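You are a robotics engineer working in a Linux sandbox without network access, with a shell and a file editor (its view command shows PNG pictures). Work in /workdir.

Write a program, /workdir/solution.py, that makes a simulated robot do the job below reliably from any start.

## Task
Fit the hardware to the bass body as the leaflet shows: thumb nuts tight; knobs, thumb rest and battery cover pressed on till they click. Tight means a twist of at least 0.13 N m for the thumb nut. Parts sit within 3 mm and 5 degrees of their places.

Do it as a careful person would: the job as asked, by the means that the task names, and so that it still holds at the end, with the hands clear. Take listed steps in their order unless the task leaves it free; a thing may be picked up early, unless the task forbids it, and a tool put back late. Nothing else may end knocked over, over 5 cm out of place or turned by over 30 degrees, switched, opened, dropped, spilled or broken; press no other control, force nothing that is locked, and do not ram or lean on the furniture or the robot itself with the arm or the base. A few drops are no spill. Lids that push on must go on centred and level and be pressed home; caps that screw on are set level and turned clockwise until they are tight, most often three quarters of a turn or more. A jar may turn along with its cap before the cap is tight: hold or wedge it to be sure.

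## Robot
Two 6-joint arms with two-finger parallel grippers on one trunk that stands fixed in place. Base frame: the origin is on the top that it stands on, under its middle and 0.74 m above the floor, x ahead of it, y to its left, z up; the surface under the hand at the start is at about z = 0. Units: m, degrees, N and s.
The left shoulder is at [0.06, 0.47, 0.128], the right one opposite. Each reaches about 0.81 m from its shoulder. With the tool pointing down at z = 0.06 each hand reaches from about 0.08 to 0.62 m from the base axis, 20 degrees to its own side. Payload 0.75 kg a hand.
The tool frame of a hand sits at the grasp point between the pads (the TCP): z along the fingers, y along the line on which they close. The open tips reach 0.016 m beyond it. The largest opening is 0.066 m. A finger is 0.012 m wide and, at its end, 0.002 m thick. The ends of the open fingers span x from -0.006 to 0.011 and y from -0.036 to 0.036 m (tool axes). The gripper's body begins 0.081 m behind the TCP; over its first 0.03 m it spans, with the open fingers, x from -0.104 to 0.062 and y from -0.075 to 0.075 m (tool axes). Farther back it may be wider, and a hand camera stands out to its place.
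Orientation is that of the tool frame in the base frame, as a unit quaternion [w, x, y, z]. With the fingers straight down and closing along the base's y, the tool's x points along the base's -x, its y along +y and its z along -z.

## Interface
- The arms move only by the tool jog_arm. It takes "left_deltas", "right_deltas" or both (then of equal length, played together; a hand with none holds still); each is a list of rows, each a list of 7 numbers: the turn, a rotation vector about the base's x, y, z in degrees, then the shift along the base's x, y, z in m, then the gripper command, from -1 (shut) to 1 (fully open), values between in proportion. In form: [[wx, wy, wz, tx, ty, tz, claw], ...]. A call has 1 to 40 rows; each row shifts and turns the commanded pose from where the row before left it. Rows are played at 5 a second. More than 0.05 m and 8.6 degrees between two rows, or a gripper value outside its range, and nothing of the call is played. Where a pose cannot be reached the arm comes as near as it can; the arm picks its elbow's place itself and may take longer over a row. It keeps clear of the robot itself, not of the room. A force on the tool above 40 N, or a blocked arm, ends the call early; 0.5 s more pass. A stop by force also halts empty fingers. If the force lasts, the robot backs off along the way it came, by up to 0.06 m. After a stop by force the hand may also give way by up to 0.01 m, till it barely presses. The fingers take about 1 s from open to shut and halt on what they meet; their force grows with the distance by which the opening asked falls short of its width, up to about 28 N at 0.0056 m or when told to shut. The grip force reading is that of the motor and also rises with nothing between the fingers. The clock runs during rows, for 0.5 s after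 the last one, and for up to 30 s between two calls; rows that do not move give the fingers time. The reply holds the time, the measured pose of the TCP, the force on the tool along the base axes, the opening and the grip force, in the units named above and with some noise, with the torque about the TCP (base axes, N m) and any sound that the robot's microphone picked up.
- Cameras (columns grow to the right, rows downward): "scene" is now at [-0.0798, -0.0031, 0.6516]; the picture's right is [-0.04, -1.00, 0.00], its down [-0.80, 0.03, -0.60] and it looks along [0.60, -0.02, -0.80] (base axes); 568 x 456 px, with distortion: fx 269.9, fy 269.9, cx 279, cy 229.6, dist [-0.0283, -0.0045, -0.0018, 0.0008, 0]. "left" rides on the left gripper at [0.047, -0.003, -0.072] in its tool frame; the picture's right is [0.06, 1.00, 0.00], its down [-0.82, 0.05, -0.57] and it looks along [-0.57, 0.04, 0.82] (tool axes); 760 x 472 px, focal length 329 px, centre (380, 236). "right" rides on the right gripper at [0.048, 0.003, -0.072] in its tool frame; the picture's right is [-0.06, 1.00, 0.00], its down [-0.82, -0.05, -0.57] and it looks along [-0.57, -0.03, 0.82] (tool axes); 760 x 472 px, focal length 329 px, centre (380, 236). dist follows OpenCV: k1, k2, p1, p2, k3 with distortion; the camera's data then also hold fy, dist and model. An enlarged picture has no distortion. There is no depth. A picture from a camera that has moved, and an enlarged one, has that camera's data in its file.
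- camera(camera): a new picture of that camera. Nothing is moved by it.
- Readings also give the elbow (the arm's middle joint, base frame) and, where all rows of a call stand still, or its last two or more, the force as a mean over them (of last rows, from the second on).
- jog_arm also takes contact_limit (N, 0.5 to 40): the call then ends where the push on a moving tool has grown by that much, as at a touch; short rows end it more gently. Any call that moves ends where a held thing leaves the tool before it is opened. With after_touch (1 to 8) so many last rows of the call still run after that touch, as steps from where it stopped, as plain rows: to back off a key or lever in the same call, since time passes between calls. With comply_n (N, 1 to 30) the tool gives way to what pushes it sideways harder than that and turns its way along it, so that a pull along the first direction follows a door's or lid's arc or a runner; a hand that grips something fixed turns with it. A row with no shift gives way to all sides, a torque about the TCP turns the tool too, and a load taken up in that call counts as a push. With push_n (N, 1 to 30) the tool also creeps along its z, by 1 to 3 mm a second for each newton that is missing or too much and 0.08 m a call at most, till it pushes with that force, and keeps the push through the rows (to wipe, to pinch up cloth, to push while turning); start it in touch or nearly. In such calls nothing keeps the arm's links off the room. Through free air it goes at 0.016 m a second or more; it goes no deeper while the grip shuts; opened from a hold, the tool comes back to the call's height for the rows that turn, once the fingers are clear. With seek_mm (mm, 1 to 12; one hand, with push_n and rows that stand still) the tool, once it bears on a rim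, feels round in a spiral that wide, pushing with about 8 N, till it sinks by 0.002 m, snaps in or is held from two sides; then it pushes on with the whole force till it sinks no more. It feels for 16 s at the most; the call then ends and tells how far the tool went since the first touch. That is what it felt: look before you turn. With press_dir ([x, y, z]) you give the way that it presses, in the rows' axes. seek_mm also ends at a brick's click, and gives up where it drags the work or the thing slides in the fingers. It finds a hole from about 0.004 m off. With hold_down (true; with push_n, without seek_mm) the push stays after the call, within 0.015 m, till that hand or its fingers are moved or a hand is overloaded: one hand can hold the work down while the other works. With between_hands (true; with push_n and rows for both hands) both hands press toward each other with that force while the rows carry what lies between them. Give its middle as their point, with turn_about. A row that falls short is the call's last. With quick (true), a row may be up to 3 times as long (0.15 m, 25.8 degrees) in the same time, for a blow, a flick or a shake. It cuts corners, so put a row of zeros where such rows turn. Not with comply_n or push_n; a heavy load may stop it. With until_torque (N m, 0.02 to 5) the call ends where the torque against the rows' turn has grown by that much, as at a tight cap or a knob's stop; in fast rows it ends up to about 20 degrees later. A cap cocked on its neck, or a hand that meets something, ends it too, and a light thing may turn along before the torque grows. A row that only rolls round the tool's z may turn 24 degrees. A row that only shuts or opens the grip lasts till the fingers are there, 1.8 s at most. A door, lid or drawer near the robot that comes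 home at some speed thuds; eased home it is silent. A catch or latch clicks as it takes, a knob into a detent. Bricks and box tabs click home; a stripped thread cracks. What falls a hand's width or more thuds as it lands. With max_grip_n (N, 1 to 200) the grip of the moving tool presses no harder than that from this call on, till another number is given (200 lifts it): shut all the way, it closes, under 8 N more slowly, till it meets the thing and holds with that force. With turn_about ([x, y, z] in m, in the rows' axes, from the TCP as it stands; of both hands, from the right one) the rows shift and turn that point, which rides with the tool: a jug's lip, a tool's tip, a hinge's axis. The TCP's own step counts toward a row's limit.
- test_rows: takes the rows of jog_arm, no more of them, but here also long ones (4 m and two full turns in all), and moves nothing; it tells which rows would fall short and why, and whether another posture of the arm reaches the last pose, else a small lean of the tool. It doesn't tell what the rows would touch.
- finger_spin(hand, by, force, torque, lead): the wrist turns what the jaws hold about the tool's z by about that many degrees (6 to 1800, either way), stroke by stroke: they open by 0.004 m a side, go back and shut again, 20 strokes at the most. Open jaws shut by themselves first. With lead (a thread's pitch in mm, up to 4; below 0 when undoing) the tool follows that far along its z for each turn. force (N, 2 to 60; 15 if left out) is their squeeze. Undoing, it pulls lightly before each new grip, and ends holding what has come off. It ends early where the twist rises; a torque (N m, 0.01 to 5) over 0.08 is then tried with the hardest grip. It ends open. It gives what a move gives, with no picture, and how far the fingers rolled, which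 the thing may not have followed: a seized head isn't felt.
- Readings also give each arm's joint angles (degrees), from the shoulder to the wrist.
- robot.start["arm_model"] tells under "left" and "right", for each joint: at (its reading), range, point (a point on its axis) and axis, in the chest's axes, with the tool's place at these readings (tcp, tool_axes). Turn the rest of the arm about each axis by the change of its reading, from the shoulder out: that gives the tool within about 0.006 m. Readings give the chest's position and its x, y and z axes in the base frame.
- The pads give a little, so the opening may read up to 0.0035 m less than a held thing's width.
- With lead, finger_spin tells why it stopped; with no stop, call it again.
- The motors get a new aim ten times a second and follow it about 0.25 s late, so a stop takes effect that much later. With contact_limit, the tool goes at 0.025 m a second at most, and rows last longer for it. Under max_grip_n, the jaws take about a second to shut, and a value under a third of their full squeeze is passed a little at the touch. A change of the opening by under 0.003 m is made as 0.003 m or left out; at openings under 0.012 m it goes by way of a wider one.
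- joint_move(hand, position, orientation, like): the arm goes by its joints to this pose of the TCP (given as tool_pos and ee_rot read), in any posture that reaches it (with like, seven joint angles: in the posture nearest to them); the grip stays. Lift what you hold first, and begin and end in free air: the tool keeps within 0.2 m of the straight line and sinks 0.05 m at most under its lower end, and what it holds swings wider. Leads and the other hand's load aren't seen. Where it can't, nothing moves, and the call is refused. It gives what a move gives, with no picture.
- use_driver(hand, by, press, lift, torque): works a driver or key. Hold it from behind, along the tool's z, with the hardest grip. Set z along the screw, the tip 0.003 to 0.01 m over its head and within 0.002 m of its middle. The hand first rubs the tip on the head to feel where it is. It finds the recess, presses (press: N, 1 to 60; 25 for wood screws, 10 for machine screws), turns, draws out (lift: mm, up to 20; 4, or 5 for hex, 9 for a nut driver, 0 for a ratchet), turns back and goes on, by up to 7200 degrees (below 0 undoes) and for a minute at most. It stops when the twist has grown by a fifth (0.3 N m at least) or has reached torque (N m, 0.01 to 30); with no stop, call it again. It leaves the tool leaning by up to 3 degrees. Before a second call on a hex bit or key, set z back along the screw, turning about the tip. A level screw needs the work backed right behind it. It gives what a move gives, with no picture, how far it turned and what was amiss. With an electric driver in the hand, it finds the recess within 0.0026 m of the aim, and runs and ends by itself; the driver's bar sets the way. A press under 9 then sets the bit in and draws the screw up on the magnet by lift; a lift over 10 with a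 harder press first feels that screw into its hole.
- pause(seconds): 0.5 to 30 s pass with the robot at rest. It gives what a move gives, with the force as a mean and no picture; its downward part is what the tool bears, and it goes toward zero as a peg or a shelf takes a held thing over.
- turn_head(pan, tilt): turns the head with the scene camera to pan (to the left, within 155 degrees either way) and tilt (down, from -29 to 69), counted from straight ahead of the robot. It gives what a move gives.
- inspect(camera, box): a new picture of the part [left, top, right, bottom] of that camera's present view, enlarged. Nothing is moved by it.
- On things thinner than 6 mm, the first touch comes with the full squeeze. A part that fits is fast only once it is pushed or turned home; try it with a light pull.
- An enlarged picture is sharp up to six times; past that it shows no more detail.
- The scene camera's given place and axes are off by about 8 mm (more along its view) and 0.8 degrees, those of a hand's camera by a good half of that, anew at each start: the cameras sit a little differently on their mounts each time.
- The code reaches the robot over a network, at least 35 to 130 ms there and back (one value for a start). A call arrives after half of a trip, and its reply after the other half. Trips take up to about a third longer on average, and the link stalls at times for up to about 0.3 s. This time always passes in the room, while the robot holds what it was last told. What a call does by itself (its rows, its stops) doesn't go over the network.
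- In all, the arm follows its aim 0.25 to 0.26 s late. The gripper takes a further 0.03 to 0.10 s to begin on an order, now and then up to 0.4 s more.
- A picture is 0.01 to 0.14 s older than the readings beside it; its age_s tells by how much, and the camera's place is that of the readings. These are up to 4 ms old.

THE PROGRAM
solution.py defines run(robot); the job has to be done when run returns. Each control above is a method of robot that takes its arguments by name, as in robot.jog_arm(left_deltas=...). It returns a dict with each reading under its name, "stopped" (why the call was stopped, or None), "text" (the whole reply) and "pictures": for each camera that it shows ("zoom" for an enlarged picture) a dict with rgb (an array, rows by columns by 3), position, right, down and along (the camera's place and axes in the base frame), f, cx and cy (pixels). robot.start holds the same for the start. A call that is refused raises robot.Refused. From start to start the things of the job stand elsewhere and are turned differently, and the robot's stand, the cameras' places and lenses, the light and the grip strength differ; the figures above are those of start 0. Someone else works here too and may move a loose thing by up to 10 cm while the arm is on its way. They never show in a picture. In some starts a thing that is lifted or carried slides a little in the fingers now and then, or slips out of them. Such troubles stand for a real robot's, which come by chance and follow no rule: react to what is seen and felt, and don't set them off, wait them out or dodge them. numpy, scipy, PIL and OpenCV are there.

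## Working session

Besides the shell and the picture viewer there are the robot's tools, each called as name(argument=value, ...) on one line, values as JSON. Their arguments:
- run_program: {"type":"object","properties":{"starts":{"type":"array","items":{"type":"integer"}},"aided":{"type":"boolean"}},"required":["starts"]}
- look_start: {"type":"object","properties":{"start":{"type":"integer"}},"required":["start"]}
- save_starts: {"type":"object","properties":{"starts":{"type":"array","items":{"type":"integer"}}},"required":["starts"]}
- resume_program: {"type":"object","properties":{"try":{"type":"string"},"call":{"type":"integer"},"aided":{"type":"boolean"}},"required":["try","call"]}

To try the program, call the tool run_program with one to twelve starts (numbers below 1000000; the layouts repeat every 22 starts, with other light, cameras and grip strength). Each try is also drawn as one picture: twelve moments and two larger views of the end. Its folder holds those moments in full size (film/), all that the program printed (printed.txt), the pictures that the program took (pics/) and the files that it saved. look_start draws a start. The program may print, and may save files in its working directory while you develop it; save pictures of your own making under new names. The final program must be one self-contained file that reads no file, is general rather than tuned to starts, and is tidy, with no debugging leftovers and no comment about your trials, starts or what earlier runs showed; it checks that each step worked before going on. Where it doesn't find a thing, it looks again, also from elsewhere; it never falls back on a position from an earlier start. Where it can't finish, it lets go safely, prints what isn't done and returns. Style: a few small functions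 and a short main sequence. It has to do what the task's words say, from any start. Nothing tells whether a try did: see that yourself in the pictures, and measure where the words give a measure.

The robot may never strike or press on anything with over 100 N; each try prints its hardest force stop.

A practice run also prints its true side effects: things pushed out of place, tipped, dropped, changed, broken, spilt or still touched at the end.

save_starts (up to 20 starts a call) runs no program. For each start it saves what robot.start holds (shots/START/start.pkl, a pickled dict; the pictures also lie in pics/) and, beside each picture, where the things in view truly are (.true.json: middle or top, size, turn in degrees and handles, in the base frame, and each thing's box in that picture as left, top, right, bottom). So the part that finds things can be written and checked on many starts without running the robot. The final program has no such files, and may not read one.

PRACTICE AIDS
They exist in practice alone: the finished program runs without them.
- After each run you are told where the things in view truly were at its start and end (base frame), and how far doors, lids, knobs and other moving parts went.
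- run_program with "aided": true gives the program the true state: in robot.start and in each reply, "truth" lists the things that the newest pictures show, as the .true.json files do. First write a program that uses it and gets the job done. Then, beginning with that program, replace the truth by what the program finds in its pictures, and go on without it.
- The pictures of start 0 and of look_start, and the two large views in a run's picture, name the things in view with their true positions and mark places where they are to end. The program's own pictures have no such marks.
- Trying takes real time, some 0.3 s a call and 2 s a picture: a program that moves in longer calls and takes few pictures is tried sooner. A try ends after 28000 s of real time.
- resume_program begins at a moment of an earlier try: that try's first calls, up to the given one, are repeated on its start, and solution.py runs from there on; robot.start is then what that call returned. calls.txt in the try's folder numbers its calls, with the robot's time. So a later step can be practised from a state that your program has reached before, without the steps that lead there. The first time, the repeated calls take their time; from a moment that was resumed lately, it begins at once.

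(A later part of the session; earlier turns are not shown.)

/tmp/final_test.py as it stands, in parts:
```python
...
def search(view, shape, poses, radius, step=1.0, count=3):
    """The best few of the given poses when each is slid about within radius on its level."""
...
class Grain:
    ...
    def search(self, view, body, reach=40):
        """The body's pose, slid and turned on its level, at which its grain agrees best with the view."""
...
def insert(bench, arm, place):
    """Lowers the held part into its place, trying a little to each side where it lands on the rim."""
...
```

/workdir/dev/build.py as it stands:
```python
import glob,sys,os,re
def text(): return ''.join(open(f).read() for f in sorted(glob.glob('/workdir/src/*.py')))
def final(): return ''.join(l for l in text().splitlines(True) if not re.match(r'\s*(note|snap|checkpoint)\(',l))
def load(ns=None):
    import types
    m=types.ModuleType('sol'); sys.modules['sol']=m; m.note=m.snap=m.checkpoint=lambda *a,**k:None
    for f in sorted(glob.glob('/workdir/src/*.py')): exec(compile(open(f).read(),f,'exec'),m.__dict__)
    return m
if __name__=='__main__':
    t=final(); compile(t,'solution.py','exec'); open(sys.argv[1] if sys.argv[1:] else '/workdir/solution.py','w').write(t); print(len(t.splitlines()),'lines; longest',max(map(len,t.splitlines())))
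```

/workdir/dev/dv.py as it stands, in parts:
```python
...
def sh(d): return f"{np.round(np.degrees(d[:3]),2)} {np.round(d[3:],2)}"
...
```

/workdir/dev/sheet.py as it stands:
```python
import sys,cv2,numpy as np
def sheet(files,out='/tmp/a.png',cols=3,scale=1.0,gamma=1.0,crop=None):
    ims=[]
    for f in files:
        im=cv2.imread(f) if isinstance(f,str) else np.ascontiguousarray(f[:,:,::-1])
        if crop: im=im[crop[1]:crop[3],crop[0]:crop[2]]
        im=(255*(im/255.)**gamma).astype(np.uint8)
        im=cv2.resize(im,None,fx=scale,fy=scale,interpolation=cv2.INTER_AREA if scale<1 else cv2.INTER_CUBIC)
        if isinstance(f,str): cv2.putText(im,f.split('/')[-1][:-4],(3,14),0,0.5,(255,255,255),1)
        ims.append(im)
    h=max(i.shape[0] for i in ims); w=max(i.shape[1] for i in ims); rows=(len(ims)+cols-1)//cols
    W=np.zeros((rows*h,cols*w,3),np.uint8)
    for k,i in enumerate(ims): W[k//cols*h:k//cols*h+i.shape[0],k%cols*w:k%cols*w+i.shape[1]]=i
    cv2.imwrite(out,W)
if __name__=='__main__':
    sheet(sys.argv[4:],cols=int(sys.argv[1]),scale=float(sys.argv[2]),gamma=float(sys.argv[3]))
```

```bash
cd /workdir && python3 - <<'E'
import glob,re,collections,numpy as np
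D=collections.defaultdict(list)
for f in sorted(glob.glob('runs/02[4-9]_*/log.txt')+glob.glob('runs/03[02]_*/log.txt')):
    cur=None; seen=set(); clk=0
    for l in open(f):
        m=re.search(r'fitted (battery cover|thumb rest|thumb nut|control plate|bridge plate|\w+) (\S+) (\S+) \[.*?\] \[(.*?)\]',l)
        if m:
            cur=m.group(1); D['seen '+cur].append(float(m.group(4).split()[2]))
        m=re.search(r'pressed (\d)',l)
        if m: clk=int(m.group(1))
        m=re.search(r'tips \[.*?\] \[(.*?)\]',l)
        if m and ((cur,clk) not in seen or cur=='knob'): seen.add((cur,clk)); D['tips '+cur+str(clk)].append(float(m.group(1).split()[2]))
for k in sorted(D):
    v=np.array(D[k]); print(k,len(v),np.round(np.sort(v),1).tolist() if k.startswith('tips') and len(v)<45 else np.round(np.percentile(v,[0,5,50,95,100]),1))
E
grep -v "^\S* \S*    >" runs/032_start66/log.txt | awk '$1>=975' | cut -c1-190
```

```text
seen battery 84 [-5.9 -1.4 -0.1  3.   7.4]
seen battery cover 54 [-0.7 -0.3  0.4  1.5  3.6]
seen bridge plate 35 [-1.7 -1.2 -0.7 -0.3  5.1]
seen control plate 37 [-1.  -0.8 -0.5  0.1  6.3]
seen knob 160 [-1.6 -0.9  0.1  1.2 10.6]
seen pickup 81 [-0.3 -0.2  0.   0.2  8. ]
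seen preamp 186 [-1.2  0.   3.5  6.6 24.1]
seen saddle 118 [-0.6 -0.1  0.3  0.6  1.6]
seen thumb nut 778 [-8.2 -2.9  0.6  6.5  8.6]
seen thumb rest 65 [-0.4 -0.3  1.   2.6  7.9]
tips battery cover1 26 [-0.3, 0.1, 0.2, 0.4, 0.4, 0.5, 0.5, 0.6, 0.7, 0.8, 0.8, 0.9, 1.0, 1.0, 1.0, 1.1, 1.2, 1.3, 1.3, 1.4, 1.6, 1.6, 1.7, 2.0, 2.1, 2.8]
tips battery0 42 [-1.7, -1.5, -1.4, -1.4, -1.3, -1.3, -1.3, -1.3, -1.2, -1.2, -1.2, -1.1, -1.1, -1.0, -1.0, -1.0, -1.0, -1.0, -0.9, -0.9, -0.8, -0.8, -0.7, -0.7, -0.7, -0.7, -0.7, -0.6, -0.6, -0.6, -0.6, -0.5, -0.5, -0.1, -0.0, 0.0, 0.2, 0.4, 0.6, 0.6, 0.9, 1.9]
tips knob1 79 [-0.8 -0.4  0.1  1.6  3.1]
tips preamp0 41 [-0.7, -0.6, -0.6, -0.5, -0.5, -0.5, -0.5, -0.4, -0.4, -0.4, -0.4, -0.4, -0.3, -0.3, -0.3, -0.3, -0.2, -0.2, -0.1, -0.1, -0.1, -0.1, -0.1, -0.0, -0.0, -0.0, 0.0, 0.1, 0.1, 0.1, 0.1, 0.1, 0.1, 0.1, 0.2, 0.2, 0.2, 0.2, 0.3, 2.7, 3.0]
tips saddle0 1 [0.5]
tips thumb rest0 8 [1.0, 1.7, 1.8, 1.8, 1.8, 2.0, 2.4, 2.5]
tips thumb rest1 26 [-0.2, 0.1, 0.2, 0.2, 0.2, 0.3, 0.3, 0.4, 0.4, 0.4, 0.5, 0.6, 0.6, 0.6, 0.6, 0.8, 0.8, 0.9, 0.9, 0.9, 1.0, 1.0, 1.2, 1.3, 1.5, 1.6]
975 2000s   body 157 [-0.05 -0.03 -0.06] [2.04 2.04 0.11]
976 2000s   held 0.87 0.87 0.81 [ 0.2  -0.34 -0.03] [ 0.14 -0.02 -0.25] [ 0.28 -0.41 -0.03] [ 0.15 -0.02 -0.25]
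976 2000s   OUT 3.66 [-0.01 -0.34  0.28] [-2.04 -2.05  3.57]
978 2002s   held 0.88 0.88 0.81 [ 0.11  0.12 -0.01] [-0.05  0.    0.02] [ 0.13  0.14 -0.  ] [-0.05  0.    0.02]
983 2016s   settle 4 [-0.34 -0.07 -0.03] [ 1.91  1.7  -1.52]
984 2016s   body 180 [-0.03 -0.02 -0.04] [-1.66 -1.41 -0.49]
992 2038s   settle 7 [ 0.2  -0.35  0.15] [ 1.75  0.72 -0.55]
992 2038s   aimed (0, 0) [ 0.2  -0.35  0.15] [ 1.75  0.72 -0.55]
993 2039s   pushed [ 0.49 -0.63 -0.29] [1.1  2.39 2.05] [8.6, 9.1, 8.4]
994 2039s   body 152 [-0.1  -0.02 -0.05] [ 1.47  0.95 -0.05]
995 2039s   held 0.90 0.95 0.76 [ 0.52  1.8  -0.12] [ 0.28 -0.07 -0.61] [ 0.77  2.95 -0.09] [ 0.17 -0.1  -0.84]
995 2039s   OUT 3.83 [ 3.48  0.26 -0.11] [-0.41  1.68  2.33]
997 2042s   held 0.85 0.86 0.81 [ 0.28 -0.57 -0.02] [ 0.44 -0.02 -0.17] [ 0.4  -0.56 -0.03] [ 0.35 -0.04 -0.1 ]
1002 2055s   settle 4 [ 0.38 -0.38 -0.11] [ 5.5   5.05 -3.37]
1003 2055s   body 159 [-0.03 -0.04  0.04] [-2.22 -1.79 -0.59]
1011 2077s   settle 7 [-0.05 -0.1   0.17] [1.72 1.79 0.63]
1011 2077s   aimed (0.6, 0) [-0.05 -0.1   0.17] [1.72 1.79 0.63]
1012 2078s   pushed [ 0.23 -0.18 -0.15] [-1.39 -0.01  4.02] [-6.1, -6.2, -0.4]
1013 2078s   body 116 [-0.12  0.01  0.1 ] [ 1.9   2.01 -0.11]
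1014 2078s   held 0.86 0.86 0.81 [ 0.06 -0.62  0.1 ] [-0.05 -0.03 -0.43] [ 0.09 -0.7   0.09] [-0.07 -0.04 -0.4 ]
1014 2078s   OUT 4.06 [-0.3  -0.19 -0.36] [-3.49 -2.22  3.9 ]
1016 2081s   held 0.86 0.87 0.81 [ 0.03  0.12 -0.08] [-0.04  0.01  0.03] [ 0.04  0.13 -0.07] [-0.03  0.01  0.02]
1021 2094s   settle 4 [ 0.22 -0.19 -0.07] [2.79 3.15 1.98]
1022 2094s   body 150 [-0.13 -0.01 -0.06] [-1.62 -1.88 -0.71]
1030 2116s   settle 7 [-0.33  0.05 -0.04] [ 0.59  0.03 -3.78]
1030 2116s   aimed (-0.6, 0) [-0.33  0.05 -0.04] [ 0.59  0.03 -3.78]
1031 2117s   pushed [ 0.5  -0.71 -0.13] [1.35 0.87 2.12] [-3.5, -3.5, 0.2]
1032 2117s   body 140 [-0.11  0.06 -0.06] [ 1.96  2.04 -0.13]
1033 2117s   held 0.89 0.89 0.81 [-0.08 -0.54  0.14] [ 0.07  0.02 -0.25] [-0.1  -0.62  0.13] [ 0.05  0.02 -0.22]
1033 2117s   IN 2.18 [-0.05 -0.88 -0.22] [-0.5  -0.99  1.95]
1036 2122s   body 146 [-0.01 -0.12 -0.02] [-0.8  -0.23  0.01]
1037 2122s   fitted battery cover 0.17 0.90 [ 1.45 -0.02  0.36] [-0.22 -0.64  3.6 ]
1037 2122s TROUBLE battery cover the battery cover is not at its place
1045 2140s   body 246 [ 0.    0.02 -0.06] [ 0.21 -0.37  0.14]
1046 2140s   fitted battery cover 0.48 1.00 [ 0.7   4.16 -0.98] [-0.5   0.47  0.15]
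1050 2146s   examine battery cover 0.89 0.84 0.62 (480.5 -54.2 39.4 86.0°) 0.01 2.63
1050 2146s LEG battery cover right 36.00 8.00 fit (481.7 -52.9 36.8 86.0°) (484.5 -53.4 36.8 92.0°) 2.31
1052 2151s   sight battery cover 0.88 0.43 1.00 [ 0.26 -0.07 -0.09] [-2.36 -2.42  4.02]
1056 2162s   settle 3 [-0.02 -0.02 -0.02] [0.72 0.37 1.82]
1057 2164s   down [-0.13  0.11  0.04] [ 0.43 -0.16 -1.18]
1058 2165s   grip 34.80 36.00 32.50 [0.28 0.13 0.11] [ 0.73 -0.02  1.31]
1061 2169s   body 216 [ 0.02  0.02 -0.02] [0.3  0.19 0.66]
1062 2169s   held 0.89 0.90 0.83 [-0.3   0.05  0.47] [-0.03  0.17  0.16] [-0.31  0.05  0.49] [-0.04  0.16  0.18]
1064 2176s   settle 1 [ 0.11 -0.15 -0.13] [0.21 0.75 0.71]
1065 2176s   body 330 [ 0.03 -0.06 -0.07] [-0.03 -0.4   0.42]
1065 2176s   aimed (0, 0) [ 0.12 -0.23 -0.21] [0.04 0.22 0.1 ]
1066 2178s   pushed [ 0.28 -0.17  0.08] [0.62 0.97 1.15] [3.2, 3.1, 12.6]
1067 2178s   body 323 [ 0.05 -0.03  0.03] [0.08 0.17 0.35]
1068 2178s   held 0.94 0.97 0.77 [-0.26 -0.   -0.21] [-0.4  -0.01  0.42] [-0.23  0.48 -0.16] [-0.79 -0.02  0.61]
1068 2178s   IN 1.05 [0.25 0.04 0.3 ] [0.49 1.21 0.94]
1071 2182s   body 167 [0.13 0.15 0.05] [-0.18  0.76  0.17]
1072 2182s   fitted battery cover 0.94 1.00 [ 0.37 -0.06  0.22] [-0.31 -0.02  1.47]
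1072 2182s   TRUTH [481. -54.  44.] -88.00 0 [38. 50.]
1074 2185s   body 133 [0.17 0.05 0.03] [-0.05 -0.77  0.21]
1078 2196s   settle 3 [ 0.19 -0.1   0.21] [0.59 0.13 1.21]
1079 2198s   touch [ 0.25 -0.43 -0.23] [0.56 1.11 3.02]
1080 2200s   pressed 1 [ 0.62 -0.81 -0.31] [-0.09  0.74  1.97] [-2.9, -4.2, 21.9]
1081 2200s   body 138 [ 0.01 -0.02 -0.03] [-0.22  0.12  0.16]
1081 2200s   tips [ 0.78 -0.75 -0.27] [0.2  0.62 1.64]
1084 2204s   body 138 [ 0.08  0.15 -0.02] [0.55 0.2  0.3 ]
1085 2204s   fitted battery cover 0.95 1.00 [-0.29 -0.06 -0.16] [0.03 0.46 0.42]
1085 2204s   TRUTH [481. -54.  43.] -88.00 0 [37. 49.]
```

```bash
cd /workdir && grep -v "^\S* \S*    >" runs/032_start58/log.txt | awk '$1>=836 && $1<=914' | cut -c1-190;  grep -v "^\S* \S*    >" runs/032_start49/log.txt | awk '($1>=55 && $1<=135) || ($1>=271 && $1<=320)' | cut -c1-190
```

```text
836 1645s   fitted knob 0.83 1.00 [-0.44  0.33 -0.03] [-0.12 -0.36 -0.51]
836 1645s   TRUTH [181. 102.  59.] 71.00 0 [50. 69.]
836 1645s CK 16
836 1645s LEG knob left 19.50 0.00 fit (496.1 360.1 0.0 0.0°) (144.4 94.0 50.5 -109.9°) 0.02
838 1653s   sight knob 0.84 0.38 1.00 [ 0.   -0.06  0.02] [-1.3   0.23 -1.2 ]
839 1656s   settle 0 [-0.06 -0.4  -0.12] [ 0.46  0.26 -1.02]
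840 1659s   down [0.13 0.   0.  ] [-0.19 -0.58  0.01]
841 1660s   grip 18.90 19.50 33.20 [ 0.1  -0.08  0.01] [ 0.25 -0.69  0.5 ]
844 1667s   body 276 [-0.04  0.   -0.07] [ 0.03 -0.35  0.56]
844 1667s   plate 0.82 150.63 [-0.    0.    0.04] [-0.01  0.07 -0.01] [0.  0.  0.2] [0.07 0.02 0.  ]
845 1667s   held 0.85 0.86 0.69 [ 0.21 -0.62 -0.06] [-0.21  0.16  0.53] [ 0.29 -0.76 -0.06] [-0.24  0.14  0.55]
847 1674s   settle 1 [ 0.02 -0.02 -0.01] [-0.2  -0.34 -0.56]
848 1674s   body 156 [-0.05  0.    0.07] [0.07 0.29 0.24]
848 1674s   plate 0.95 69.00 [ 0.    0.   -0.01] [-0.08 -0.   -0.  ] [0.   0.   0.23] [0.06 0.09 0.  ]
848 1674s   aimed (0, 0) [ 0.02 -0.02  0.05] [-0.13 -0.23 -1.38]
849 1676s   pushed [-0.15  0.17 -0.05] [-0.24 -0.58  6.82] [-1.4, -1.2, 2.7]
850 1676s   body 115 [-0.02 -0.   -0.02] [-0.09 -0.15  0.3 ]
850 1676s   plate 0.94 58.00 [ 0.    0.   -0.02] [-0.11 -0.02 -0.  ] [0.   0.   0.23] [-0.02  0.08  0.  ]
851 1676s   held 0.85 0.86 0.69 [-0.15  0.    0.08] [ 0.34  0.01 -0.64] [-0.1  -0.1   0.21] [ 0.35  0.02 -0.67]
851 1676s   OUT 7.44 [-0.23  0.04 -0.09] [-0.15 -0.24  7.4 ]
853 1679s   held 0.85 0.86 0.68 [-0.14 -0.1   0.02] [ 0.03  0.01 -0.07] [-0.2  -0.13  0.04] [ 0.03  0.02 -0.08]
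855 1685s   settle 1 [0.09 0.29 0.23] [-0.29 -0.11 -0.76]
856 1685s   body 178 [-0.05 -0.04 -0.03] [-0.02 -0.25  0.4 ]
856 1685s   plate 0.95 68.00 [ 0.    0.   -0.02] [-0.09 -0.   -0.  ] [0.  0.  0.2] [-0.14  0.06  0.  ]
856 1685s   aimed (0, 0) [0.07 0.25 0.18] [-0.21 -0.23 -1.32]
857 1687s   pushed [-0.34 -0.07 -0.03] [-0.12 -0.1   7.31] [-1.6, -0.5, 3.4]
858 1687s   body 133 [-0.04  0.    0.09] [0.14 0.43 0.61]
858 1687s   plate 0.97 60.00 [ 0.  0. -0.] [-0.08 -0.01 -0.  ] [0.   0.   0.19] [-0.23  0.06  0.  ]
859 1687s   held 0.85 0.86 0.68 [ 0.07  0.   -0.  ] [ 0.04 -0.   -0.1 ] [ 0.11  0.07 -0.01] [ 0.01 -0.01  0.  ]
859 1687s   OUT 7.11 [-0.31 -0.05 -0.11] [-0.22 -0.24  7.05]
861 1690s   held 0.86 0.87 0.67 [-0.13  0.03  0.09] [-0.02 -0.    0.06] [-0.09  0.12  0.1 ] [-0.06 -0.01  0.17]
863 1696s   settle 1 [0.04 0.15 0.05] [ 0.02  0.31 -1.34]
864 1696s   body 179 [-0.05 -0.01 -0.06] [-0.18 -0.11  0.21]
864 1696s   plate 0.89 75.00 [ 0.    0.   -0.01] [ 0.01 -0.02 -0.  ] [0.   0.   0.18] [-0.31  0.04  0.  ]
866 1702s   settle 1 [ 0.04  0.04 -0.28] [-0.12 -0.3  -0.48]
866 1702s   aimed (0.6, 0) [ 0.04  0.04 -0.28] [-0.12 -0.3  -0.48]
867 1704s   pushed [-0.16  0.    0.27] [ 0.54  0.75 10.58] [-0.8, 1.8, 4.5]
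868 1704s   body 156 [-0.06 -0.    0.04] [ 0.16 -0.03  0.47]
868 1704s   plate 0.97 62.00 [-0.    0.    0.02] [-0.08  0.03 -0.  ] [0.   0.   0.17] [-0.3   0.03  0.  ]
869 1704s   held 0.86 0.87 0.67 [-0.   -0.02  0.08] [-0.02 -0.    0.05] [0.11 0.09 0.13] [-0.03 -0.01  0.1 ]
869 1704s   OUT 10.30 [-0.18  0.    0.14] [ 0.33  0.9  10.27]
871 1706s   held 0.84 0.84 0.68 [0.05 0.06 0.03] [ 0.03 -0.01 -0.04] [0.09 0.1  0.08] [ 0.03 -0.02 -0.01]
872 1710s   settle 0 [0.18 0.14 0.36] [ 0.46  0.14 -1.91]
873 1710s   body 186 [-0.05 -0.04 -0.08] [-0.32 -0.23  0.63]
873 1710s   plate 0.90 75.00 [ 0.    0.   -0.02] [-0.01 -0.04 -0.  ] [0.   0.   0.19] [-0.38  0.06  0.  ]
873 1710s   aimed (-0.6, 0) [0.19 0.11 0.26] [ 0.02 -0.35 -2.34]
874 1712s   pushed [-0.22 -0.   -0.15] [-0.21 -0.61  7.83] [-0.3, 0.1, 2.9]
875 1712s   body 135 [-0.05 -0.02  0.11] [0.16 0.08 0.44]
875 1712s   plate 0.97 60.00 [ 0.    0.   -0.01] [-0.02  0.01  0.  ] [0.   0.   0.17] [-0.39  0.02  0.  ]
876 1712s   held 0.86 0.87 0.68 [ 0.11  0.06 -0.  ] [ 0.02 -0.   -0.06] [ 0.14  0.08 -0.01] [ 0.02 -0.   -0.05]
876 1712s   OUT 8.03 [-0.12  0.06 -0.25] [-0.25 -0.34  8.01]
878 1714s   held 0.84 0.85 0.67 [-0.16 -0.1   0.04] [-0.07  0.01  0.16] [-0.15 -0.08  0.07] [-0.08  0.01  0.2 ]
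880 1720s   settle 1 [ 0.23 -0.18 -0.37] [-0.04  0.55 -1.43]
881 1720s   body 176 [-0.06 -0.04  0.02] [0.04 0.   0.55]
881 1720s   plate 0.89 75.00 [-0. -0. -0.] [ 0.09 -0.02  0.  ] [0.   0.   0.16] [-0.41  0.03  0.  ]
885 1731s   settle 3 [-0.13 -0.11 -0.04] [-0.09  0.37  0.48]
885 1731s   aimed (0, 0.6) [-0.13 -0.11 -0.04] [-0.09  0.37  0.48]
886 1733s   pushed [0.02 0.29 0.08] [ 0.07 -0.2   7.09] [-1.3, -0.7, 3.1]
887 1733s   body 137 [-0.04 -0.03 -0.04] [0.12 0.16 0.53]
887 1733s   plate 0.96 58.00 [ 0.   -0.    0.02] [-0.07  0.02 -0.  ] [0.   0.   0.16] [-0.32  0.01  0.  ]
888 1733s   held 0.86 0.87 0.69 [ 0.07 -0.09  0.01] [ 0.05 -0.01 -0.13] [ 0.11 -0.12  0.04] [ 0.06 -0.02 -0.15]
888 1733s   OUT 7.23 [-0.06  0.37  0.09] [-0.17 -0.41  7.17]
890 1736s   held 0.86 0.87 0.68 [-0.07  0.13  0.  ] [ 0.   -0.01  0.06] [-0.16  0.14  0.04] [-0.01  0.01  0.08]
892 1742s   settle 1 [ 0.18 -0.03  0.23] [-0.38  0.22 -1.82]
893 1742s   body 181 [-0.09 -0.02 -0.01] [ 0.01 -0.21  0.56]
893 1742s   plate 0.93 71.00 [-0. -0. -0.] [ 0.04 -0.01 -0.  ] [0.   0.   0.17] [-0.39  0.03  0.  ]
896 1750s   settle 2 [ 0.08 -0.22  0.07] [ 0.17 -0.13  0.24]
896 1750s   aimed (0, -0.6) [ 0.08 -0.22  0.07] [ 0.17 -0.13  0.24]
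897 1752s   pushed [-0.13  0.27 -0.07] [-0.37 -0.24  5.79] [0.4, -0.3, 2.2]
898 1752s   body 123 [-0.02  0.   -0.03] [-0.04 -0.02  0.4 ]
898 1752s   plate 0.96 57.00 [ 0.    0.   -0.01] [-0.06 -0.02 -0.  ] [0.   0.   0.17] [-0.35  0.02  0.  ]
899 1752s   held 0.83 0.83 0.68 [ 0.24  0.25 -0.05] [-0.23  0.03  0.57] [ 0.26  0.3  -0.11] [-0.27  0.02  0.66]
899 1752s   IN 5.28 [0.12 0.39 0.02] [-0.48 -0.54  5.21]
902 1756s   body 207 [-0.14 -0.   -0.02] [ 0.21 -0.01  0.43]
903 1756s   fitted knob 0.85 1.00 [-0.51  0.26 -0.  ] [-0.65 -0.39  1.04]
903 1756s   TRUTH [144.  95.  61.] 96.00 0 [51. 70.]
905 1758s   body 237 [-0.1   0.06 -0.01] [-0.05  0.08  0.16]
905 1758s   plate 0.92 125.96 [-0.   -0.    0.04] [0.26 0.05 0.  ] [0.   0.   0.16] [-0.41  0.    0.  ]
907 1764s   settle 1 [ 0.23 -0.19  0.2 ] [-0.25 -0.01 -0.89]
908 1766s   touch [-0.4   0.13 -0.15] [0.54 0.08 1.32]
909 1768s   pressed 1 [-0.74  0.03 -0.14] [0.7  0.19 0.35] [-1.7, 6.7, 19.4]
910 1768s   body 165 [-0.05  0.    0.04] [-0.27 -0.    0.35]
910 1768s   plate 0.94 75.00 [-0.  0.  0.] [-0.05 -0.05 -0.01] [0.  0.  0.2] [-0.15  0.05  0.  ]
910 1768s   tips [-0.8   0.09 -0.18] [1.02 0.29 0.3 ]
913 1772s   body 401 [-0.02  0.02 -0.  ] [0.41 0.18 0.3 ]
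914 1772s   fitted knob 0.85 1.00 [-0.4   0.58  0.11] [-0.42 -0.41 -0.33]
914 1772s   TRUTH [144.  95.  59.] 96.00 0 [50. 69.]
914 1772s CK 17
914 1772s LEG thumb rest left 14.00 4.00 fit (618.6 254.9 0.0 134.9°) (318.0 -49.3 40.0 -170.1°) 3.13
55 132s TROUBLE thumb rest DROP
57 133s   TRUTHS [([348.0, 166.0, 8.0], 0)]
57 133s TROUBLE thumb rest 
66 149s   examine thumb rest 0.67 0.38 0.44 (420.2 145.1 52.0 -149.6°) 69.99 -9.13
68 154s   examine thumb rest 0.57 0.40 0.86 (433.1 140.1 -4.2 60.5°) 69.91 -66.56
77 162s   again [0. 0. 0.] [0. 0. 0.]
81 171s   examine thumb rest 0.94 0.87 1.00 (343.2 164.8 -0.1 -2.8°) 0.08 -0.13
81 171s LEG thumb rest left 14.00 8.00 fit (343.2 164.9 0.0 -2.8°) (434.6 3.2 40.0 -87.3°) 2.07
83 176s   sight thumb rest 0.80 0.25 1.00 [-0.18 -0.29  0.02] [ 0.5   0.09 -0.23]
84 178s   settle 0 [0.06 0.03 0.05] [ 0.    0.46 -1.14]
85 181s   down [ 0.45  0.24 -0.04] [-0.51  0.02 -5.75]
86 182s   down [ 0.33  0.52 -0.52] [-1.3  -0.82 -4.19]
86 182s TROUBLE thumb rest the hand does not get there
91 191s LEG thumb rest left 14.00 16.00 fit (343.7 165.0 -0.2 177.3°) (434.6 3.2 40.0 92.7°) 3.42
93 199s   sight thumb rest 0.89 0.43 1.00 [ 0.    0.05 -0.07] [-1.03  0.21  0.3 ]
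98 213s   settle 4 [0.52 0.14 0.24] [ 0.63  0.87 -4.42]
99 214s TROUBLE thumb rest stopped in row 3 (left hand): the force on the tool passed its limit at 42 N (the readings are from after the stop); the commanded pose is now the measured one
104 227s LEG thumb rest left 14.00 16.00 fit (342.7 165.2 0.1 177.2°) (434.6 3.2 40.0 92.7°) 4.92
106 238s   sight thumb rest 0.92 0.44 1.00 [-0.    0.01  0.05] [0.22 0.07 0.06]
111 251s   settle 4 [ 0.27  0.28 -0.34] [-0.91  0.25 -0.56]
112 253s   down [0.38 0.66 0.14] [-2.34 -1.09 -7.41]
113 255s   down [ 0.62  0.54 -0.14] [-2.16 -0.63 -7.23]
113 255s TROUBLE thumb rest the hand does not get there
118 268s LEG thumb rest left 14.00 8.00 fit (342.9 165.2 0.1 -2.8°) (434.6 3.2 40.0 -87.3°) 3.57
120 272s   sight thumb rest 0.91 0.34 1.00 [ 0.08 -0.27 -8.06] [ 2.08  5.94 -0.19]
121 275s   settle 0 [0.05 0.14 0.01] [-0.2   0.5   0.44]
122 277s   down [0.24 0.21 0.42] [ 1.23  0.33 -5.93]
123 278s   down [0.42 0.34 0.27] [ 0.25  0.43 -5.63]
123 278s TROUBLE thumb rest the hand does not get there
128 287s LEG thumb rest left 14.00 8.00 fit (345.0 171.2 -0.0 169.2°) (434.6 3.2 40.0 -87.3°) 2.46
131 298s   sight thumb rest 0.82 0.33 1.00 [0.1  0.89 0.32] [-1.84  0.2  -1.25]
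133 304s   settle 1 [0.09 0.03 0.  ] [-0.05  0.79 -0.07]
134 306s   down [0.45 0.34 0.08] [ -1.7    1.11 -10.16]
134 306s TROUBLE thumb rest the hand does not get there
271 602s TROUBLE thumb rest DROP
273 604s   TRUTHS [([487.0, 39.0, 8.0], 0)]
273 604s TROUBLE thumb rest 
282 622s   examine thumb rest 0.80 0.73 0.59 (482.2 38.2 0.1 112.1°) 0.01 0.12
282 622s TROUBLE thumb rest no hand can take the thumb rest
291 650s   examine thumb rest 0.63 0.52 0.71 (483.5 37.8 -1.4 112.0°) 0.01 -1.45
293 655s   examine thumb rest 0.44 0.23 0.78 (461.6 62.9 47.7 83.0°) 90.00 0.67
302 664s   again [0. 0. 1.] [-4.71 -1.51  0.  ]
304 671s   body 211 [ 0.06  0.07 -0.35] [ 1.1  -0.61  0.38]
305 671s   fitted thumb rest 0.34 1.00 [-0.31 -0.44  0.42] [0.25 0.27 7.9 ]
310 685s   examine thumb rest 0.70 0.67 0.72 (483.1 38.1 -1.2 -68.3°) 0.80 -1.50
310 685s TROUBLE thumb rest no hand can take the thumb rest
319 714s   examine thumb rest 0.83 0.76 0.84 (482.2 37.6 -0.5 112.4°) 0.08 -0.56
319 714s TROUBLE thumb rest no hand can take the thumb rest
```

```bash
cd /workdir && for f in runs/032_start{53,55,58,59,60,66,70,71,73,74}; do echo $f; grep -A3 -m1 "LEG preamp.* fit" $f/log.txt | head -1 | cut -c1-120; grep -A1 -m2 "fitted preamp" $f/log.txt | cut -c1-120 | tail -2;  grep -B6 -m2 "fitted preamp" $f/log.txt | grep tips; done; grep -v "^\S* \S*    >" runs/032_start74/log.txt | awk '$1>=470 && $1<=512' | cut -c1-190; python3 - <<'E'
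import glob,re,numpy as np
v=[]
for f in sorted(glob.glob('/workdir/runs/02[4-9]_*/log.txt')+glob.glob('/workdir/runs/03[02]_*/log.txt')):
    cur=None
    for l in open(f):
        m=re.search(r'LEG (\w+ ?\w*?) (left|right)',l)
        if m: cur=m.group(1)
        m=re.search(r' (IN|OUT) (\S+)',l)
        if m: v.append((cur,m.group(1),float(m.group(2))))
for k in sorted(set(x[0] for x in v)):
    a=np.array([x[2] for x in v if x[0]==k and x[1]=='IN']); print(k,'IN',len(a),np.round(np.percentile(a,[0,50,90,100]),1),'OUT',sorted(round(x[2],1) for x in v if x[0]==k and x[1]=='OUT'))
E
```

```text
runs/032_start53
127 306s LEG preamp left 50.00 0.00 fit (168.1 59.3 0.0 -105.3°) (224.0 -46.7 8.0 -89.2°) 2.00
170 387s   fitted preamp 0.77 1.00 [-0.09 -0.85  0.01] [-0.53  0.09  3.99]
170 387s   TRUTH [230. -45.  17.] 92.00 0 [ 8. 26.]
166 382s   tips [-0.58 -0.24  0.02] [-0.34 -1.25 -0.58]
runs/032_start55
104 232s LEG preamp right 50.00 0.00 fit (285.4 -43.1 40.0 15.0°) (376.4 -74.7 8.0 -0.4°) 2.00
138 293s   fitted preamp 0.77 1.00 [ 1.83 -0.23 -0.1 ] [-0.16 -0.4   3.93]
138 293s   TRUTH [377. -74.  17.] 0.00 0 [ 8. 26.]
134 289s   tips [ 0.24 -0.34 -0.06] [ 0.23  0.4  -0.01]
runs/032_start58
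83 202s LEG preamp left 50.00 0.00 fit (336.7 322.9 0.0 -154.6°) (183.3 102.0 8.0 -170.4°) 2.00
142 298s   fitted preamp 0.75 1.00 [ 0.14 -0.37  0.12] [-0.16  1.7   3.67]
142 298s   TRUTH [183. 103.  17.] 9.00 0 [ 8. 26.]
138 294s   tips [-0.24  0.07 -0.25] [-0.06 -0.71  0.16]
runs/032_start59
96 215s LEG preamp left 50.00 0.00 fit (214.7 277.3 0.0 -131.3°) (371.2 76.6 8.0 -99.9°) 2.00
137 292s   fitted preamp 0.89 1.00 [-0.9   1.02 -0.59] [-0.6  -0.43  0.87]
137 292s   TRUTH [371.  77.  17.] 81.00 0 [ 8. 26.]
133 288s   tips [-0.34  0.09 -0.22] [ 0.17 -0.83  0.19]
runs/032_start60
101 232s LEG preamp left 50.00 0.00 fit (550.8 396.2 0.0 -159.4°) (197.0 -66.8 8.0 -89.9°) 2.00
142 313s   fitted preamp 0.89 1.00 [-0.13  0.71 -0.  ] [-0.08 -0.46  0.32]
142 313s   TRUTH [192. -70.  17.] 90.00 0 [ 8. 26.]
138 308s   tips [-0.52  0.14 -0.27] [ 0.11  0.24 -0.09]
runs/032_start66
114 284s LEG preamp right 50.00 0.00 fit (226.6 27.7 0.0 45.2°) (285.3 -84.7 8.0 -89.7°) 2.00
149 352s   fitted preamp 0.73 1.00 [ 0.31 -0.8   0.22] [-1.94  0.24  2.71]
149 352s   TRUTH [281. -85.  17.] 90.00 0 [ 8. 26.]
145 347s   tips [ 0.6  -0.19  0.31] [ 0.37  1.93 -0.46]
runs/032_start70
93 218s LEG preamp right 50.00 0.00 fit (212.3 -58.9 40.0 -90.3°) (380.7 -104.0 8.0 -3.3°) 2.00
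129 287s   fitted preamp 0.74 1.00 [ 0.99 -0.05  0.06] [-0.15 -0.43  3.92]
129 287s   TRUTH [ 382. -106.   17.] 177.00 0 [ 8. 26.]
125 282s   tips [-0.15 -0.29 -0.24] [ 0.08  0.49 -0.42]
runs/032_start71
105 252s LEG preamp right 50.00 0.00 fit (213.5 14.1 0.0 60.0°) (269.3 -112.2 8.0 -87.3°) 2.00
138 318s   fitted preamp 0.76 1.00 [-0.06 -1.24  0.03] [-0.51  0.1   4.21]
138 318s   TRUTH [ 275. -112.   17.] -87.00 0 [ 8. 26.]
134 314s   tips [ 0.23 -0.4   0.02] [-0.26  0.35  3.05]
runs/032_start73
81 187s LEG preamp left 50.00 0.00 fit (487.5 338.3 0.0 -27.7°) (215.3 143.8 8.0 -176.4°) 2.00
113 250s   fitted preamp 0.94 1.00 [ 0.11  0.55 -0.19] [-0.66  0.89  0.64]
113 250s   TRUTH [211. 145.  17.] 4.00 0 [ 8. 26.]
109 246s   tips [-0.69 -0.24 -0.16] [-0.1  -0.26  0.16]
runs/032_start74
90 202s LEG preamp right 50.00 0.00 fit (284.6 -60.0 40.0 -89.8°) (362.2 -125.5 8.0 -2.6°) 2.00
124 265s   fitted preamp 0.70 1.00 [ 1.43 -0.15 -0.09] [-0.15 -0.43  4.05]
124 265s   TRUTH [ 361. -126.   17.] 177.00 0 [ 8. 26.]
120 261s   tips [ 0.16 -0.23  0.09] [ 0.01 -0.05  2.73]
470 896s   fitted preamp 0.78 1.00 [-0.73 -0.02  0.01] [-0.02  0.19  4.61]
470 896s   TRUTH [ 361. -125.   17.] 177.00 0 [ 8. 26.]
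472 899s   body 403 [ 0.04  0.04 -0.03] [0.16 1.04 0.39]
474 904s   settle 1 [-0.21  0.39  0.01] [-0.37  0.28 -2.25]
475 909s   touch [ 0.09 -0.41  0.18] [-0.17 -0.21  2.73]
476 911s   pressed 0 [ 0.32 -0.61  0.16] [0.45 0.6  2.84] [-0.5, -1.0, 8.4]
477 911s   body 138 [ 0.01  0.06 -0.02] [-0.02 -0.08  0.51]
477 911s   tips [ 0.35 -0.64  0.19] [0.51 0.74 2.72]
480 915s   body 401 [0.05 0.05 0.05] [-0.19  0.13  0.77]
481 915s   fitted preamp 0.70 1.00 [ 0.98 -0.36 -0.07] [-0.36 -0.47  3.47]
481 915s   TRUTH [ 361. -125.   17.] 177.00 0 [ 8. 26.]
483 918s   body 421 [-0.01  0.06 -0.06] [ 0.17 -0.18  0.3 ]
485 923s   settle 1 [-0.3   0.19 -0.11] [ 0.42 -0.54 -1.71]
486 928s   touch [ 0.26 -0.3   0.1 ] [-0.42  0.92  2.93]
487 930s   pressed 0 [ 0.54 -0.61  0.12] [0.39 1.56 2.78] [3.3, 1.5, 12.7]
488 930s   body 143 [ 0.02  0.02 -0.01] [-0.06  0.09  0.42]
488 930s   tips [ 0.5  -0.58  0.13] [0.48 1.5  2.67]
491 934s   body 388 [0.04 0.09 0.07] [-0.01  0.04  0.61]
492 934s   fitted preamp 0.69 1.00 [ 1.11 -0.37 -0.08] [-0.4  -0.43  3.74]
492 934s   TRUTH [ 361. -126.   17.] 177.00 0 [ 8. 26.]
492 934s TROUBLE preamp the preamp does not go home
500 949s   body 157 [ 0.2   0.05 -0.04] [-1.02 -0.49  1.2 ]
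501 949s   fitted preamp 0.70 1.00 [-0.17 -0.08  0.01] [0.57 0.14 6.86]
501 949s   TRUTH [ 361. -126.   17.] 177.00 0 [ 8. 26.]
503 952s   body 210 [0.02 0.   0.02] [ 1.15 -0.31  0.58]
505 958s   settle 1 [-0.28  0.3  -0.03] [ 0.18 -0.88 -1.97]
506 962s   touch [ 0.16 -0.35  0.09] [-0.37  0.57  2.64]
507 964s   pressed 0 [ 0.42 -0.57  0.09] [0.41 1.49 2.36] [2.0, 0.7, 8.6]
508 964s   body 80 [-0.24 -0.08  0.07] [ 0.03 -0.34  0.44]
508 964s   tips [ 0.68 -0.49  0.02] [0.25 1.69 1.83]
511 969s   body 214 [ 0.11  0.03 -0.02] [-0.25  0.38  0.78]
512 969s   fitted preamp 0.66 1.00 [ 1.58 -0.06  0.05] [-1.41 -0.44 23.34]
512 969s   TRUTH [ 361. -126.   17.] 177.00 0 [ 8. 26.]
512 969s CK 2
512 969s LEG pickup left 38.00 0.00 fit (253.6 282.1 0.0 -58.3°) (244.1 -19.7 26.0 177.4°) 0.00
battery IN 42 [ 7.4 11.9 13.7 15.6] OUT [20.6, 21.3]
battery cover IN 27 [0.4 1.1 1.9 2.4] OUT [3.7, 3.8, 4.1]
bridge plate IN 34 [-0.5 -0.2  0.   1. ] OUT [12.9]
control plate IN 36 [-0.   2.3  3.6  5.3] OUT [16.3]
knob IN 79 [-0.3  3.7  5.7  6.7] OUT [7.1, 7.2, 7.4, 8.0, 8.4, 8.5, 8.6, 9.2, 9.7, 9.7, 9.8, 9.8, 10.0, 10.3, 10.6]
pickup IN 79 [-0.1  0.1  0.3  0.8] OUT [14.2]
preamp IN 41 [ 5.2  7.8  9.5 11.6] OUT []
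saddle IN 115 [-0.3  0.6  1.   2.7] OUT [4.4, 4.5, 4.5, 4.5, 4.5, 4.6, 4.6, 4.6, 5.9, 5.9, 6.0, 6.1, 6.2, 6.2, 7.0, 7.0, 7.1]
thumb nut IN 132 [0.8 6.4 6.7 7. ] OUT [7.0, 7.2, 7.3, 7.3, 7.5, 8.3]
thumb rest IN 26 [0.6 1.7 2.8 3.6] OUT [6.9, 7.0, 7.1, 7.3, 7.5, 8.4]
```

```bash
cd /workdir && cat > /tmp/eye.py <<'E'
import sys; sys.path.insert(0,'/workdir/dev')
from dv import *
import glob,re
for d in sorted(glob.glob('runs/03[02]_*')):
    if not os.path.exists(d+'/ck_0.pkl'): continue
    b,n=pickle.load(open(d+'/ck_0.pkl','rb'))
    L=open(d+'/log.txt').read().splitlines()
    tips={'left':[],'right':[]}; 
    log=pickle.load(open(d+'/log.pkl','rb'))
    cur=None;clk=0
    for l in L:
        m=re.search(r'fitted (battery cover|thumb rest|thumb nut|control plate|bridge plate|\w+)',l)
        if m: cur=m.group(1)
        m=re.search(r'^(\d+) .*pressed (\d)',l)
        if m: clk=int(m.group(2)); hand='left' if 'left_deltas' in log[int(m.group(1))-1][1] else 'right'
        m=re.search(r'tips \[.*?\] \[(.*?)\]',l)
        if m and (clk or cur in('battery','preamp')) and len(tips[hand])<6: tips[hand].append(round(float(m.group(1).split()[2])+(cur=='battery')*0.9-0.4*(cur in('thumb rest','battery cover')),1))
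    for a in b.arms:
        sup=[l.split()[-1] for l in L if ' cal '+a.hand in l][-1]
        print(d[5:],a.hand[0],sup,sh(gap(a.eye,a.mount)),'eye',np.round(a.eye[:3,3],1),tips[a.hand])
E
python3 /tmp/eye.py
```

```text
030_start23 l 0.86 [-0.21 -0.05  0.52] [-0.34  2.84 -8.09] eye [ 46.6   0.4 -79.7] [-0.5, 0.6]
030_start23 r 0.91 [ 0.08  0.01 -0.28] [ 2.58  1.78 -3.32] eye [ 50.2   3.6 -74.3] [0.8, 0.3, 0.3, 0.5, 1.3]
030_start25 l 0.96 [-0.12 -0.14 -0.19] [ 5.98  4.1  -1.91] eye [ 54.3   0.7 -73.3] [-0.8, 0.5]
030_start25 r 0.97 [ 0.27 -0.62 -0.36] [ 8.2   1.61 -2.44] eye [ 55.2   5.3 -73.4] [0.4, -0.1, 0.1, 0.1, 0.7]
030_start27 l 0.92 [-0.02  0.45 -0.23] [-1.07 -0.85 -3.16] eye [ 47.3  -3.5 -74.9] []
030_start27 r 0.90 [0.06 0.35 0.01] [ 0.99  2.5  -4.01] eye [ 47.5   5.7 -75.2] [0.2, 0.1]
030_start34 l 0.92 [ 0.26 -0.36 -0.48] [-0.71 -2.8  -1.24] eye [ 46.8  -4.7 -72.8] [-0.3, -0.4, -0.3, -0.3]
030_start34 r 0.92 [-0.18 -0.38 -0.39] [-1.45 -0.26 -2.54] eye [ 45.9   2.  -73.5] [-0.3, -0.6, -0.3]
030_start37 l 0.94 [ 0.24 -0.05  0.13] [-2.88 -3.93  1.48] eye [ 43.8  -6.3 -70.3] [-0.3, -0.1, 0.8, 0.1, 0.2, 0.2]
030_start37 r 0.86 [-0.17 -0.44 -0.35] [-0.69  2.17 -4.31] eye [ 47.3   4.2 -75.1] []
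030_start41 l 0.92 [-0.32  0.09 -0.26] [ 4.6   2.96 -3.45] eye [ 51.9  -0.6 -75.2] [0.1, 0.2, 0.6]
030_start41 r 0.95 [ 0.06 -0.01  0.07] [-4.49 -2.67  1.  ] eye [ 43.5   0.8 -70.2] [-0.5, 0.2, 0.2, 0.1]
030_start45 l 0.88 [ 0.19 -0.07  0.06] [ 8.31 -3.67 -6.39] eye [ 55.   -7.4 -77.9] []
030_start45 r 0.89 [-0.14 -0.53 -0.48] [ 1.74  3.54 -2.77] eye [ 50.2   6.6 -73.5] []
030_start46 l 0.87 [ 0.25 -0.69  0.14] [ 5.48 -3.07 -3.02] eye [ 52.2  -6.2 -74.7] []
030_start46 r 0.98 [-0.05  0.06 -0.27] [-2.31  2.23  7.08] eye [ 45.9   5.3 -63.9] []
030_start47 l 0.86 [-0.06 -0.04 -0.28] [ 6.78 -5.74 -6.8 ] eye [ 54.4  -7.6 -78.4] []
030_start47 r 0.84 [-0.65  0.29 -0.21] [ 6.04  7.66 -5.69] eye [ 53.    9.8 -76.5] []
030_start52 l 0.89 [-0.3   0.15 -0.03] [ 2.55  2.34 -4.12] eye [ 49.1  -0.9 -75.9] []
030_start52 r 0.89 [-0.3  -0.81  0.07] [-5.81  0.71 -0.39] eye [ 42.7   3.5 -71.6] []
032_start49 l 0.93 [ 0.25  0.19 -0.12] [ 0.01  1.95 -1.27] eye [ 48.5  -0.8 -72.6] []
032_start49 r 0.94 [-0.68  0.29  0.22] [ 2.22  1.17 -3.62] eye [ 48.7   4.4 -74.5] []
032_start50 l 0.99 [-0.26 -0.66  0.05] [ 2.21 -3.17  2.16] eye [ 49.   -6.2 -69.8] []
032_start50 r 0.98 [ 0.71  0.24 -0.4 ] [-2.5   2.11  3.18] eye [ 45.7   4.7 -67.7] []
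032_start53 l 0.86 [-0.35  0.1  -0.45] [-2.93 -1.01 -6.04] eye [ 45.2  -4.  -77.6] [-0.6, -0.1, -0.2, -0.1]
032_start53 r 0.93 [-0.08 -0.16 -0.26] [ 2.24  1.48 -2.98] eye [ 48.7   4.7 -73.9] [0.9, 0.3, 1.7]
032_start55 l 0.99 [ 0.12 -0.33 -0.05] [ 1.24 -1.36  0.38] eye [ 49.5  -4.7 -71.3] [0.2, 0.3, 0.6]
032_start55 r 0.89 [ 0.01  0.65 -0.02] [ 5.01 -1.02 -6.51] eye [ 52.1   2.7 -77.5] [-0.0, -0.1, 0.3, 0.4]
032_start58 l 0.99 [-0.14 -0.02  0.1 ] [2.03 1.57 2.76] eye [ 49.9  -0.3 -68.9] [0.2, 0.2, 0.3, 0.3]
032_start58 r 0.98 [-0.24 -0.31 -0.31] [-5.79 -0.22  5.98] eye [ 41.    2.1 -65.1] [-0.1, 0.2, 0.4]
032_start59 l 0.82 [ 0.43 -0.36 -0.03] [ 1.97 -0.96 -6.57] eye [ 48.9  -4.7 -78.2] [0.0, 0.2, 0.4, 0.3, 0.1, 0.5]
032_start59 r 0.92 [ 0.22  0.43 -0.24] [-1.76  2.09 -2.58] eye [ 47.1   5.4 -73.4] []
032_start60 l 0.98 [-0.32  0.05  0.28] [-1.98 -2.23  0.24] eye [ 45.8  -5.9 -71.2] [-0.1, 0.2, 0.0, 0.2]
032_start60 r 0.91 [ 0.05 -0.35 -0.29] [-3.54  4.38  0.82] eye [ 43.9   8.1 -69.9] [-0.2, -0.5, -0.2]
032_start66 l 0.85 [-0.05 -0.47  0.38] [-2.26  2.11 -4.94] eye [ 44.5  -0.7 -76.5] [-0.6, 0.8]
032_start66 r 0.98 [-0.85  0.21  0.33] [ 8.06  0.47 -1.94] eye [ 56.2   3.  -72.9] [0.2, -0.5, -0.3, -0.3, 1.2]
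032_start70 l 0.85 [-0.25  0.24 -0.08] [-1.19  0.78 -3.9 ] eye [ 47.2  -1.6 -75.4] [-0.1, -0.0, 0.2]
032_start70 r 0.99 [-0.31  0.38  0.01] [-3.01  1.27  4.11] eye [ 43.4   3.8 -67.2] [-0.4, 0.0, -0.0, 0.1]
032_start71 l 0.98 [-0.29  0.24 -0.01] [ 3.77  2.56 -1.51] eye [ 50.8  -1.3 -73.2] []
032_start71 r 0.88 [-0.38  0.26  1.12] [-3.02 -0.61 -5.27] eye [ 45.3   2.8 -76.2] [2.8, 3.0, 2.9, 3.1, 3.1, 3.0]
032_start73 l 0.87 [-0.01  0.03 -0.24] [-4.17  0.62 -2.07] eye [ 42.5  -2.4 -73.7] [0.3, 0.2, 0.9, 0.0, -0.3, 0.4]
032_start73 r 0.99 [-0.25 -0.32  0.63] [-7.28 -1.15  4.72] eye [ 41.2   1.8 -66.1] []
032_start74 l 0.97 [-0.03  0.05  0.32] [ 0.66 -0.38  0.92] eye [ 48.5  -4.3 -70.6] [-0.5, 0.1, 0.1]
032_start74 r 0.90 [-0.14  0.26 -0.92] [ 0.32 -4.25 -5.9 ] eye [ 48.1  -0.3 -77. ] [2.7, 2.6, 2.6, 2.6, 2.7, 2.6]
```

```bash
cd /workdir && cat dev/dv.py | head -60; ls runs/032_start71/pics | head -50; sed -n 1,45p runs/032_start71/calls.txt | cut -c1-100
```

```text
import sys; sys.path.insert(0,'/workdir/dev')
import build; S=build.load()
globals().update({k:v for k,v in S.__dict__.items() if not k.startswith('__')})
import pickle,glob,json,time,os
import data as D
from sheet import sheet
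np.set_printoptions(precision=2,suppress=True,linewidth=160)
def mm(C): C=C.copy(); C[:3,3]*=1000; return C
def campose(p): return mm(D.cam_pose(p))
def toolpose(r,h): return mm(D.read_pose(r,h))
def sh(d): return f"{np.round(np.degrees(d[:3]),2)} {np.round(d[3:],2)}"
def overlay(view,items,size=300,gamma=0.6,half=None,centre=None,spacing=5):
    """crop around first item with outline dots"""
    shape,pose=items[0][:2]
    u=view.project(carry(pose,np.vstack(shape.solids+shape.marks)))
    u=np.clip(u,-10,np.array(view.rgb.shape[1::-1])+10)
    c=(u.max(0)+u.min(0))/2 if centre is None else centre; half=half or (u.max(0)-u.min(0)).max()*0.6+4; k=size/(2*half)
    M=np.array([[k,0,size/2-k*c[0]],[0,k,size/2-k*c[1]]])
    im=cv2.warpAffine(view.rgb,M,(size,size),flags=cv2.INTER_CUBIC); im=(255*(im/255.)**gamma).astype(np.uint8)
    for j,it in enumerate(items):
        P,n,_=outline(view,it[0],it[1],max(spacing/k,1)); u=view.project(carry(it[1],P)); ok=view.shows(u)
        for p in (u@M[:,:2].T+M[:,2])[ok]:
            x,y=np.rint(p).astype(int)
            if 0<=x<size and 0<=y<size: im[y,x]=it[2] if len(it)>2 else (0,255,0)
    return im
def label(im,t): im=np.ascontiguousarray(im); cv2.putText(im,t,(2,12),0,0.42,(0,255,255),1); return im
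def fit_params(make,theta,obs,doubt,rounds=4,reach=1.0,sig=None,verbose=True):
    """obs: list of [view,pose,extra]; make(theta dict, extra)->Shape; joint LS on params and poses"""
    names=list(theta); t=np.array([theta[k] for k in names],float); t0=t.copy(); sig=np.array([(sig or {}).get(k,3.0) for k in names])
    priors=[o[1].copy() for o in obs]
    for it in range(rounds):
        H=np.diag(1/sig**2); g=-(t-t0)/sig**2; sup=[]
        for o,pr in zip(obs,priors):
            view=o[0]; shp=make(dict(zip(names,t)),o[2]); F=refine(view,shp,pr,doubt,reach,start=o[1]); o[1]=F.pose; sup.append(F.support)
            sc=view.scale(o[1][:3,3]); P,n,_=outline(view,shp,o[1],3); Pw=carry(o[1],P); u=view.project(Pw); ok=view.shows(u); Pw,u,n=Pw[ok],u[ok],n[ok]
            w=max(2,reach*sc*(1-it/rounds)); pl,st=edge_peaks(view,u,n,int(1.5*w)+1); b=np.argmax(st*np.exp(-.5*(pl/w)**2),1); r=np.arange(len(u)); d=pl[r,b]; s=st[r,b]
            wt=0.3*s*s/(s*s+.05**2)/(1+(d/w*1.5)**2)**2
            Jp=pixel_rates(view,Pw,n,o[1][:3,3])*doubt; Jt=[]
            from scipy.spatial import cKDTree
            for k in range(len(t)):
                t2=t.copy(); t2[k]+=0.05; P2,n2,_=outline(view,make(dict(zip(names,t2)),o[2]),o[1],0.7); u2=view.project(carry(o[1],P2))
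                if k==0: P1,n1,_=outline(view,shp,o[1],0.7); u1=view.project(carry(o[1],P1)); j1=cKDTree(np.c_[u1,n1*3]).query(np.c_[u,n*3])[1]; base=((u1[j1]-u)*n1[j1]).sum(1)
                j=cKDTree(np.c_[u2,n2*3]).query(np.c_[u,n*3])[1]; Jt.append(np.clip((((u2[j]-u)*n2[j]).sum(1)-base)/0.05,-2.5*sc,2.5*sc))
            Jt=np.array(Jt).T; A=Jp.T*wt@Jp+np.eye(6); B=Jt.T*wt@Jp; kn=gap(o[1],pr)/doubt
            H+=Jt.T*wt@Jt-B@np.linalg.solve(A,B.T); g+=Jt.T@(wt*d)-B@np.linalg.solve(A,Jp.T@(wt*d)-kn)
        t=t+np.linalg.solve(H,g)
    sd=np.sqrt(np.diag(np.linalg.inv(H)))
    if verbose: print(' '.join(f'{k}={v:.2f}({s:.2f})' for k,v,s in zip(names,t,sd)),'| sup',np.round(sup,2))
    return dict(zip(names,t))
NAMES={'preamp module':'preamp','block battery':'battery','dome knob':'knob'}
def truths(tr): return [(NAMES.get(t['name'],t['name']),upright(t['centre'][0]*1000,t['centre'][1]*1000,t['foot_top_z'][0]*1000,t['yaw']*DEG)) for t in tr if t['name']!='bass body']
def load_view(f):
    png,pic,pose,hid,extra=pickle.load(open(f,'rb')); v=View(dict(pic,rgb=cv2.imdecode(png,1)),pose); v.hidden=cv2.imdecode(hid,0); return v,extra
000_left.json
000_left.png
000_right.json
000_right.png
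000_scene.json
000_scene.png
004_zoom.json
004_zoom.png
006_zoom.json
006_zoom.png
007_zoom.json
007_zoom.png
008_zoom.json
008_zoom.png
009_zoom.json
009_zoom.png
010_zoom.json
010_zoom.png
011_zoom.json
011_zoom.png
012_zoom.json
012_zoom.png
015_left.json
015_left.png
018_left.json
018_left.png
020_left.json
020_left.png
023_left.json
023_left.png
026_left.json
026_left.png
028_left.json
028_left.png
031_left.json
031_left.png
033_left.json
033_left.png
037_right.json
037_right.png
040_right.json
040_right.png
042_right.json
042_right.png
045_right.json
045_right.png
047_right.json
047_right.png
050_right.json
050_right.png
1 1.9 s joint_move
2 3.7 s joint_move
3 4.9 s turn_head
4 5.1 s inspect
5 5.2 s inspect
6 5.3 s inspect
7 5.5 s inspect
8 5.8 s inspect
9 5.9 s inspect
10 8.3 s inspect
11 8.4 s inspect
12 13.8 s jog_arm
13 13.9 s camera
14 19.5 s jog_arm
15 19.7 s camera
16 23.0 s jog_arm
17 23.1 s camera
18 27.1 s jog_arm
19 27.2 s camera
20 32.9 s jog_arm
21 33.0 s camera
22 37.0 s jog_arm
23 37.2 s camera
24 41.5 s jog_arm
25 41.7 s camera
26 45.8 s jog_arm
27 46.0 s camera
28 53.7 s jog_arm
29 58.2 s jog_arm
30 58.4 s camera
31 64.6 s jog_arm
32 64.7 s camera
33 69.1 s jog_arm
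34 69.3 s camera
35 73.2 s jog_arm
36 73.3 s camera
37 77.8 s jog_arm
38 78.0 s camera
39 83.5 s jog_arm
40 83.7 s camera
41 88.7 s jog_arm
42 88.8 s camera
43 93.9 s jog_arm
44 94.0 s camera
45 99.4 s jog_arm
```

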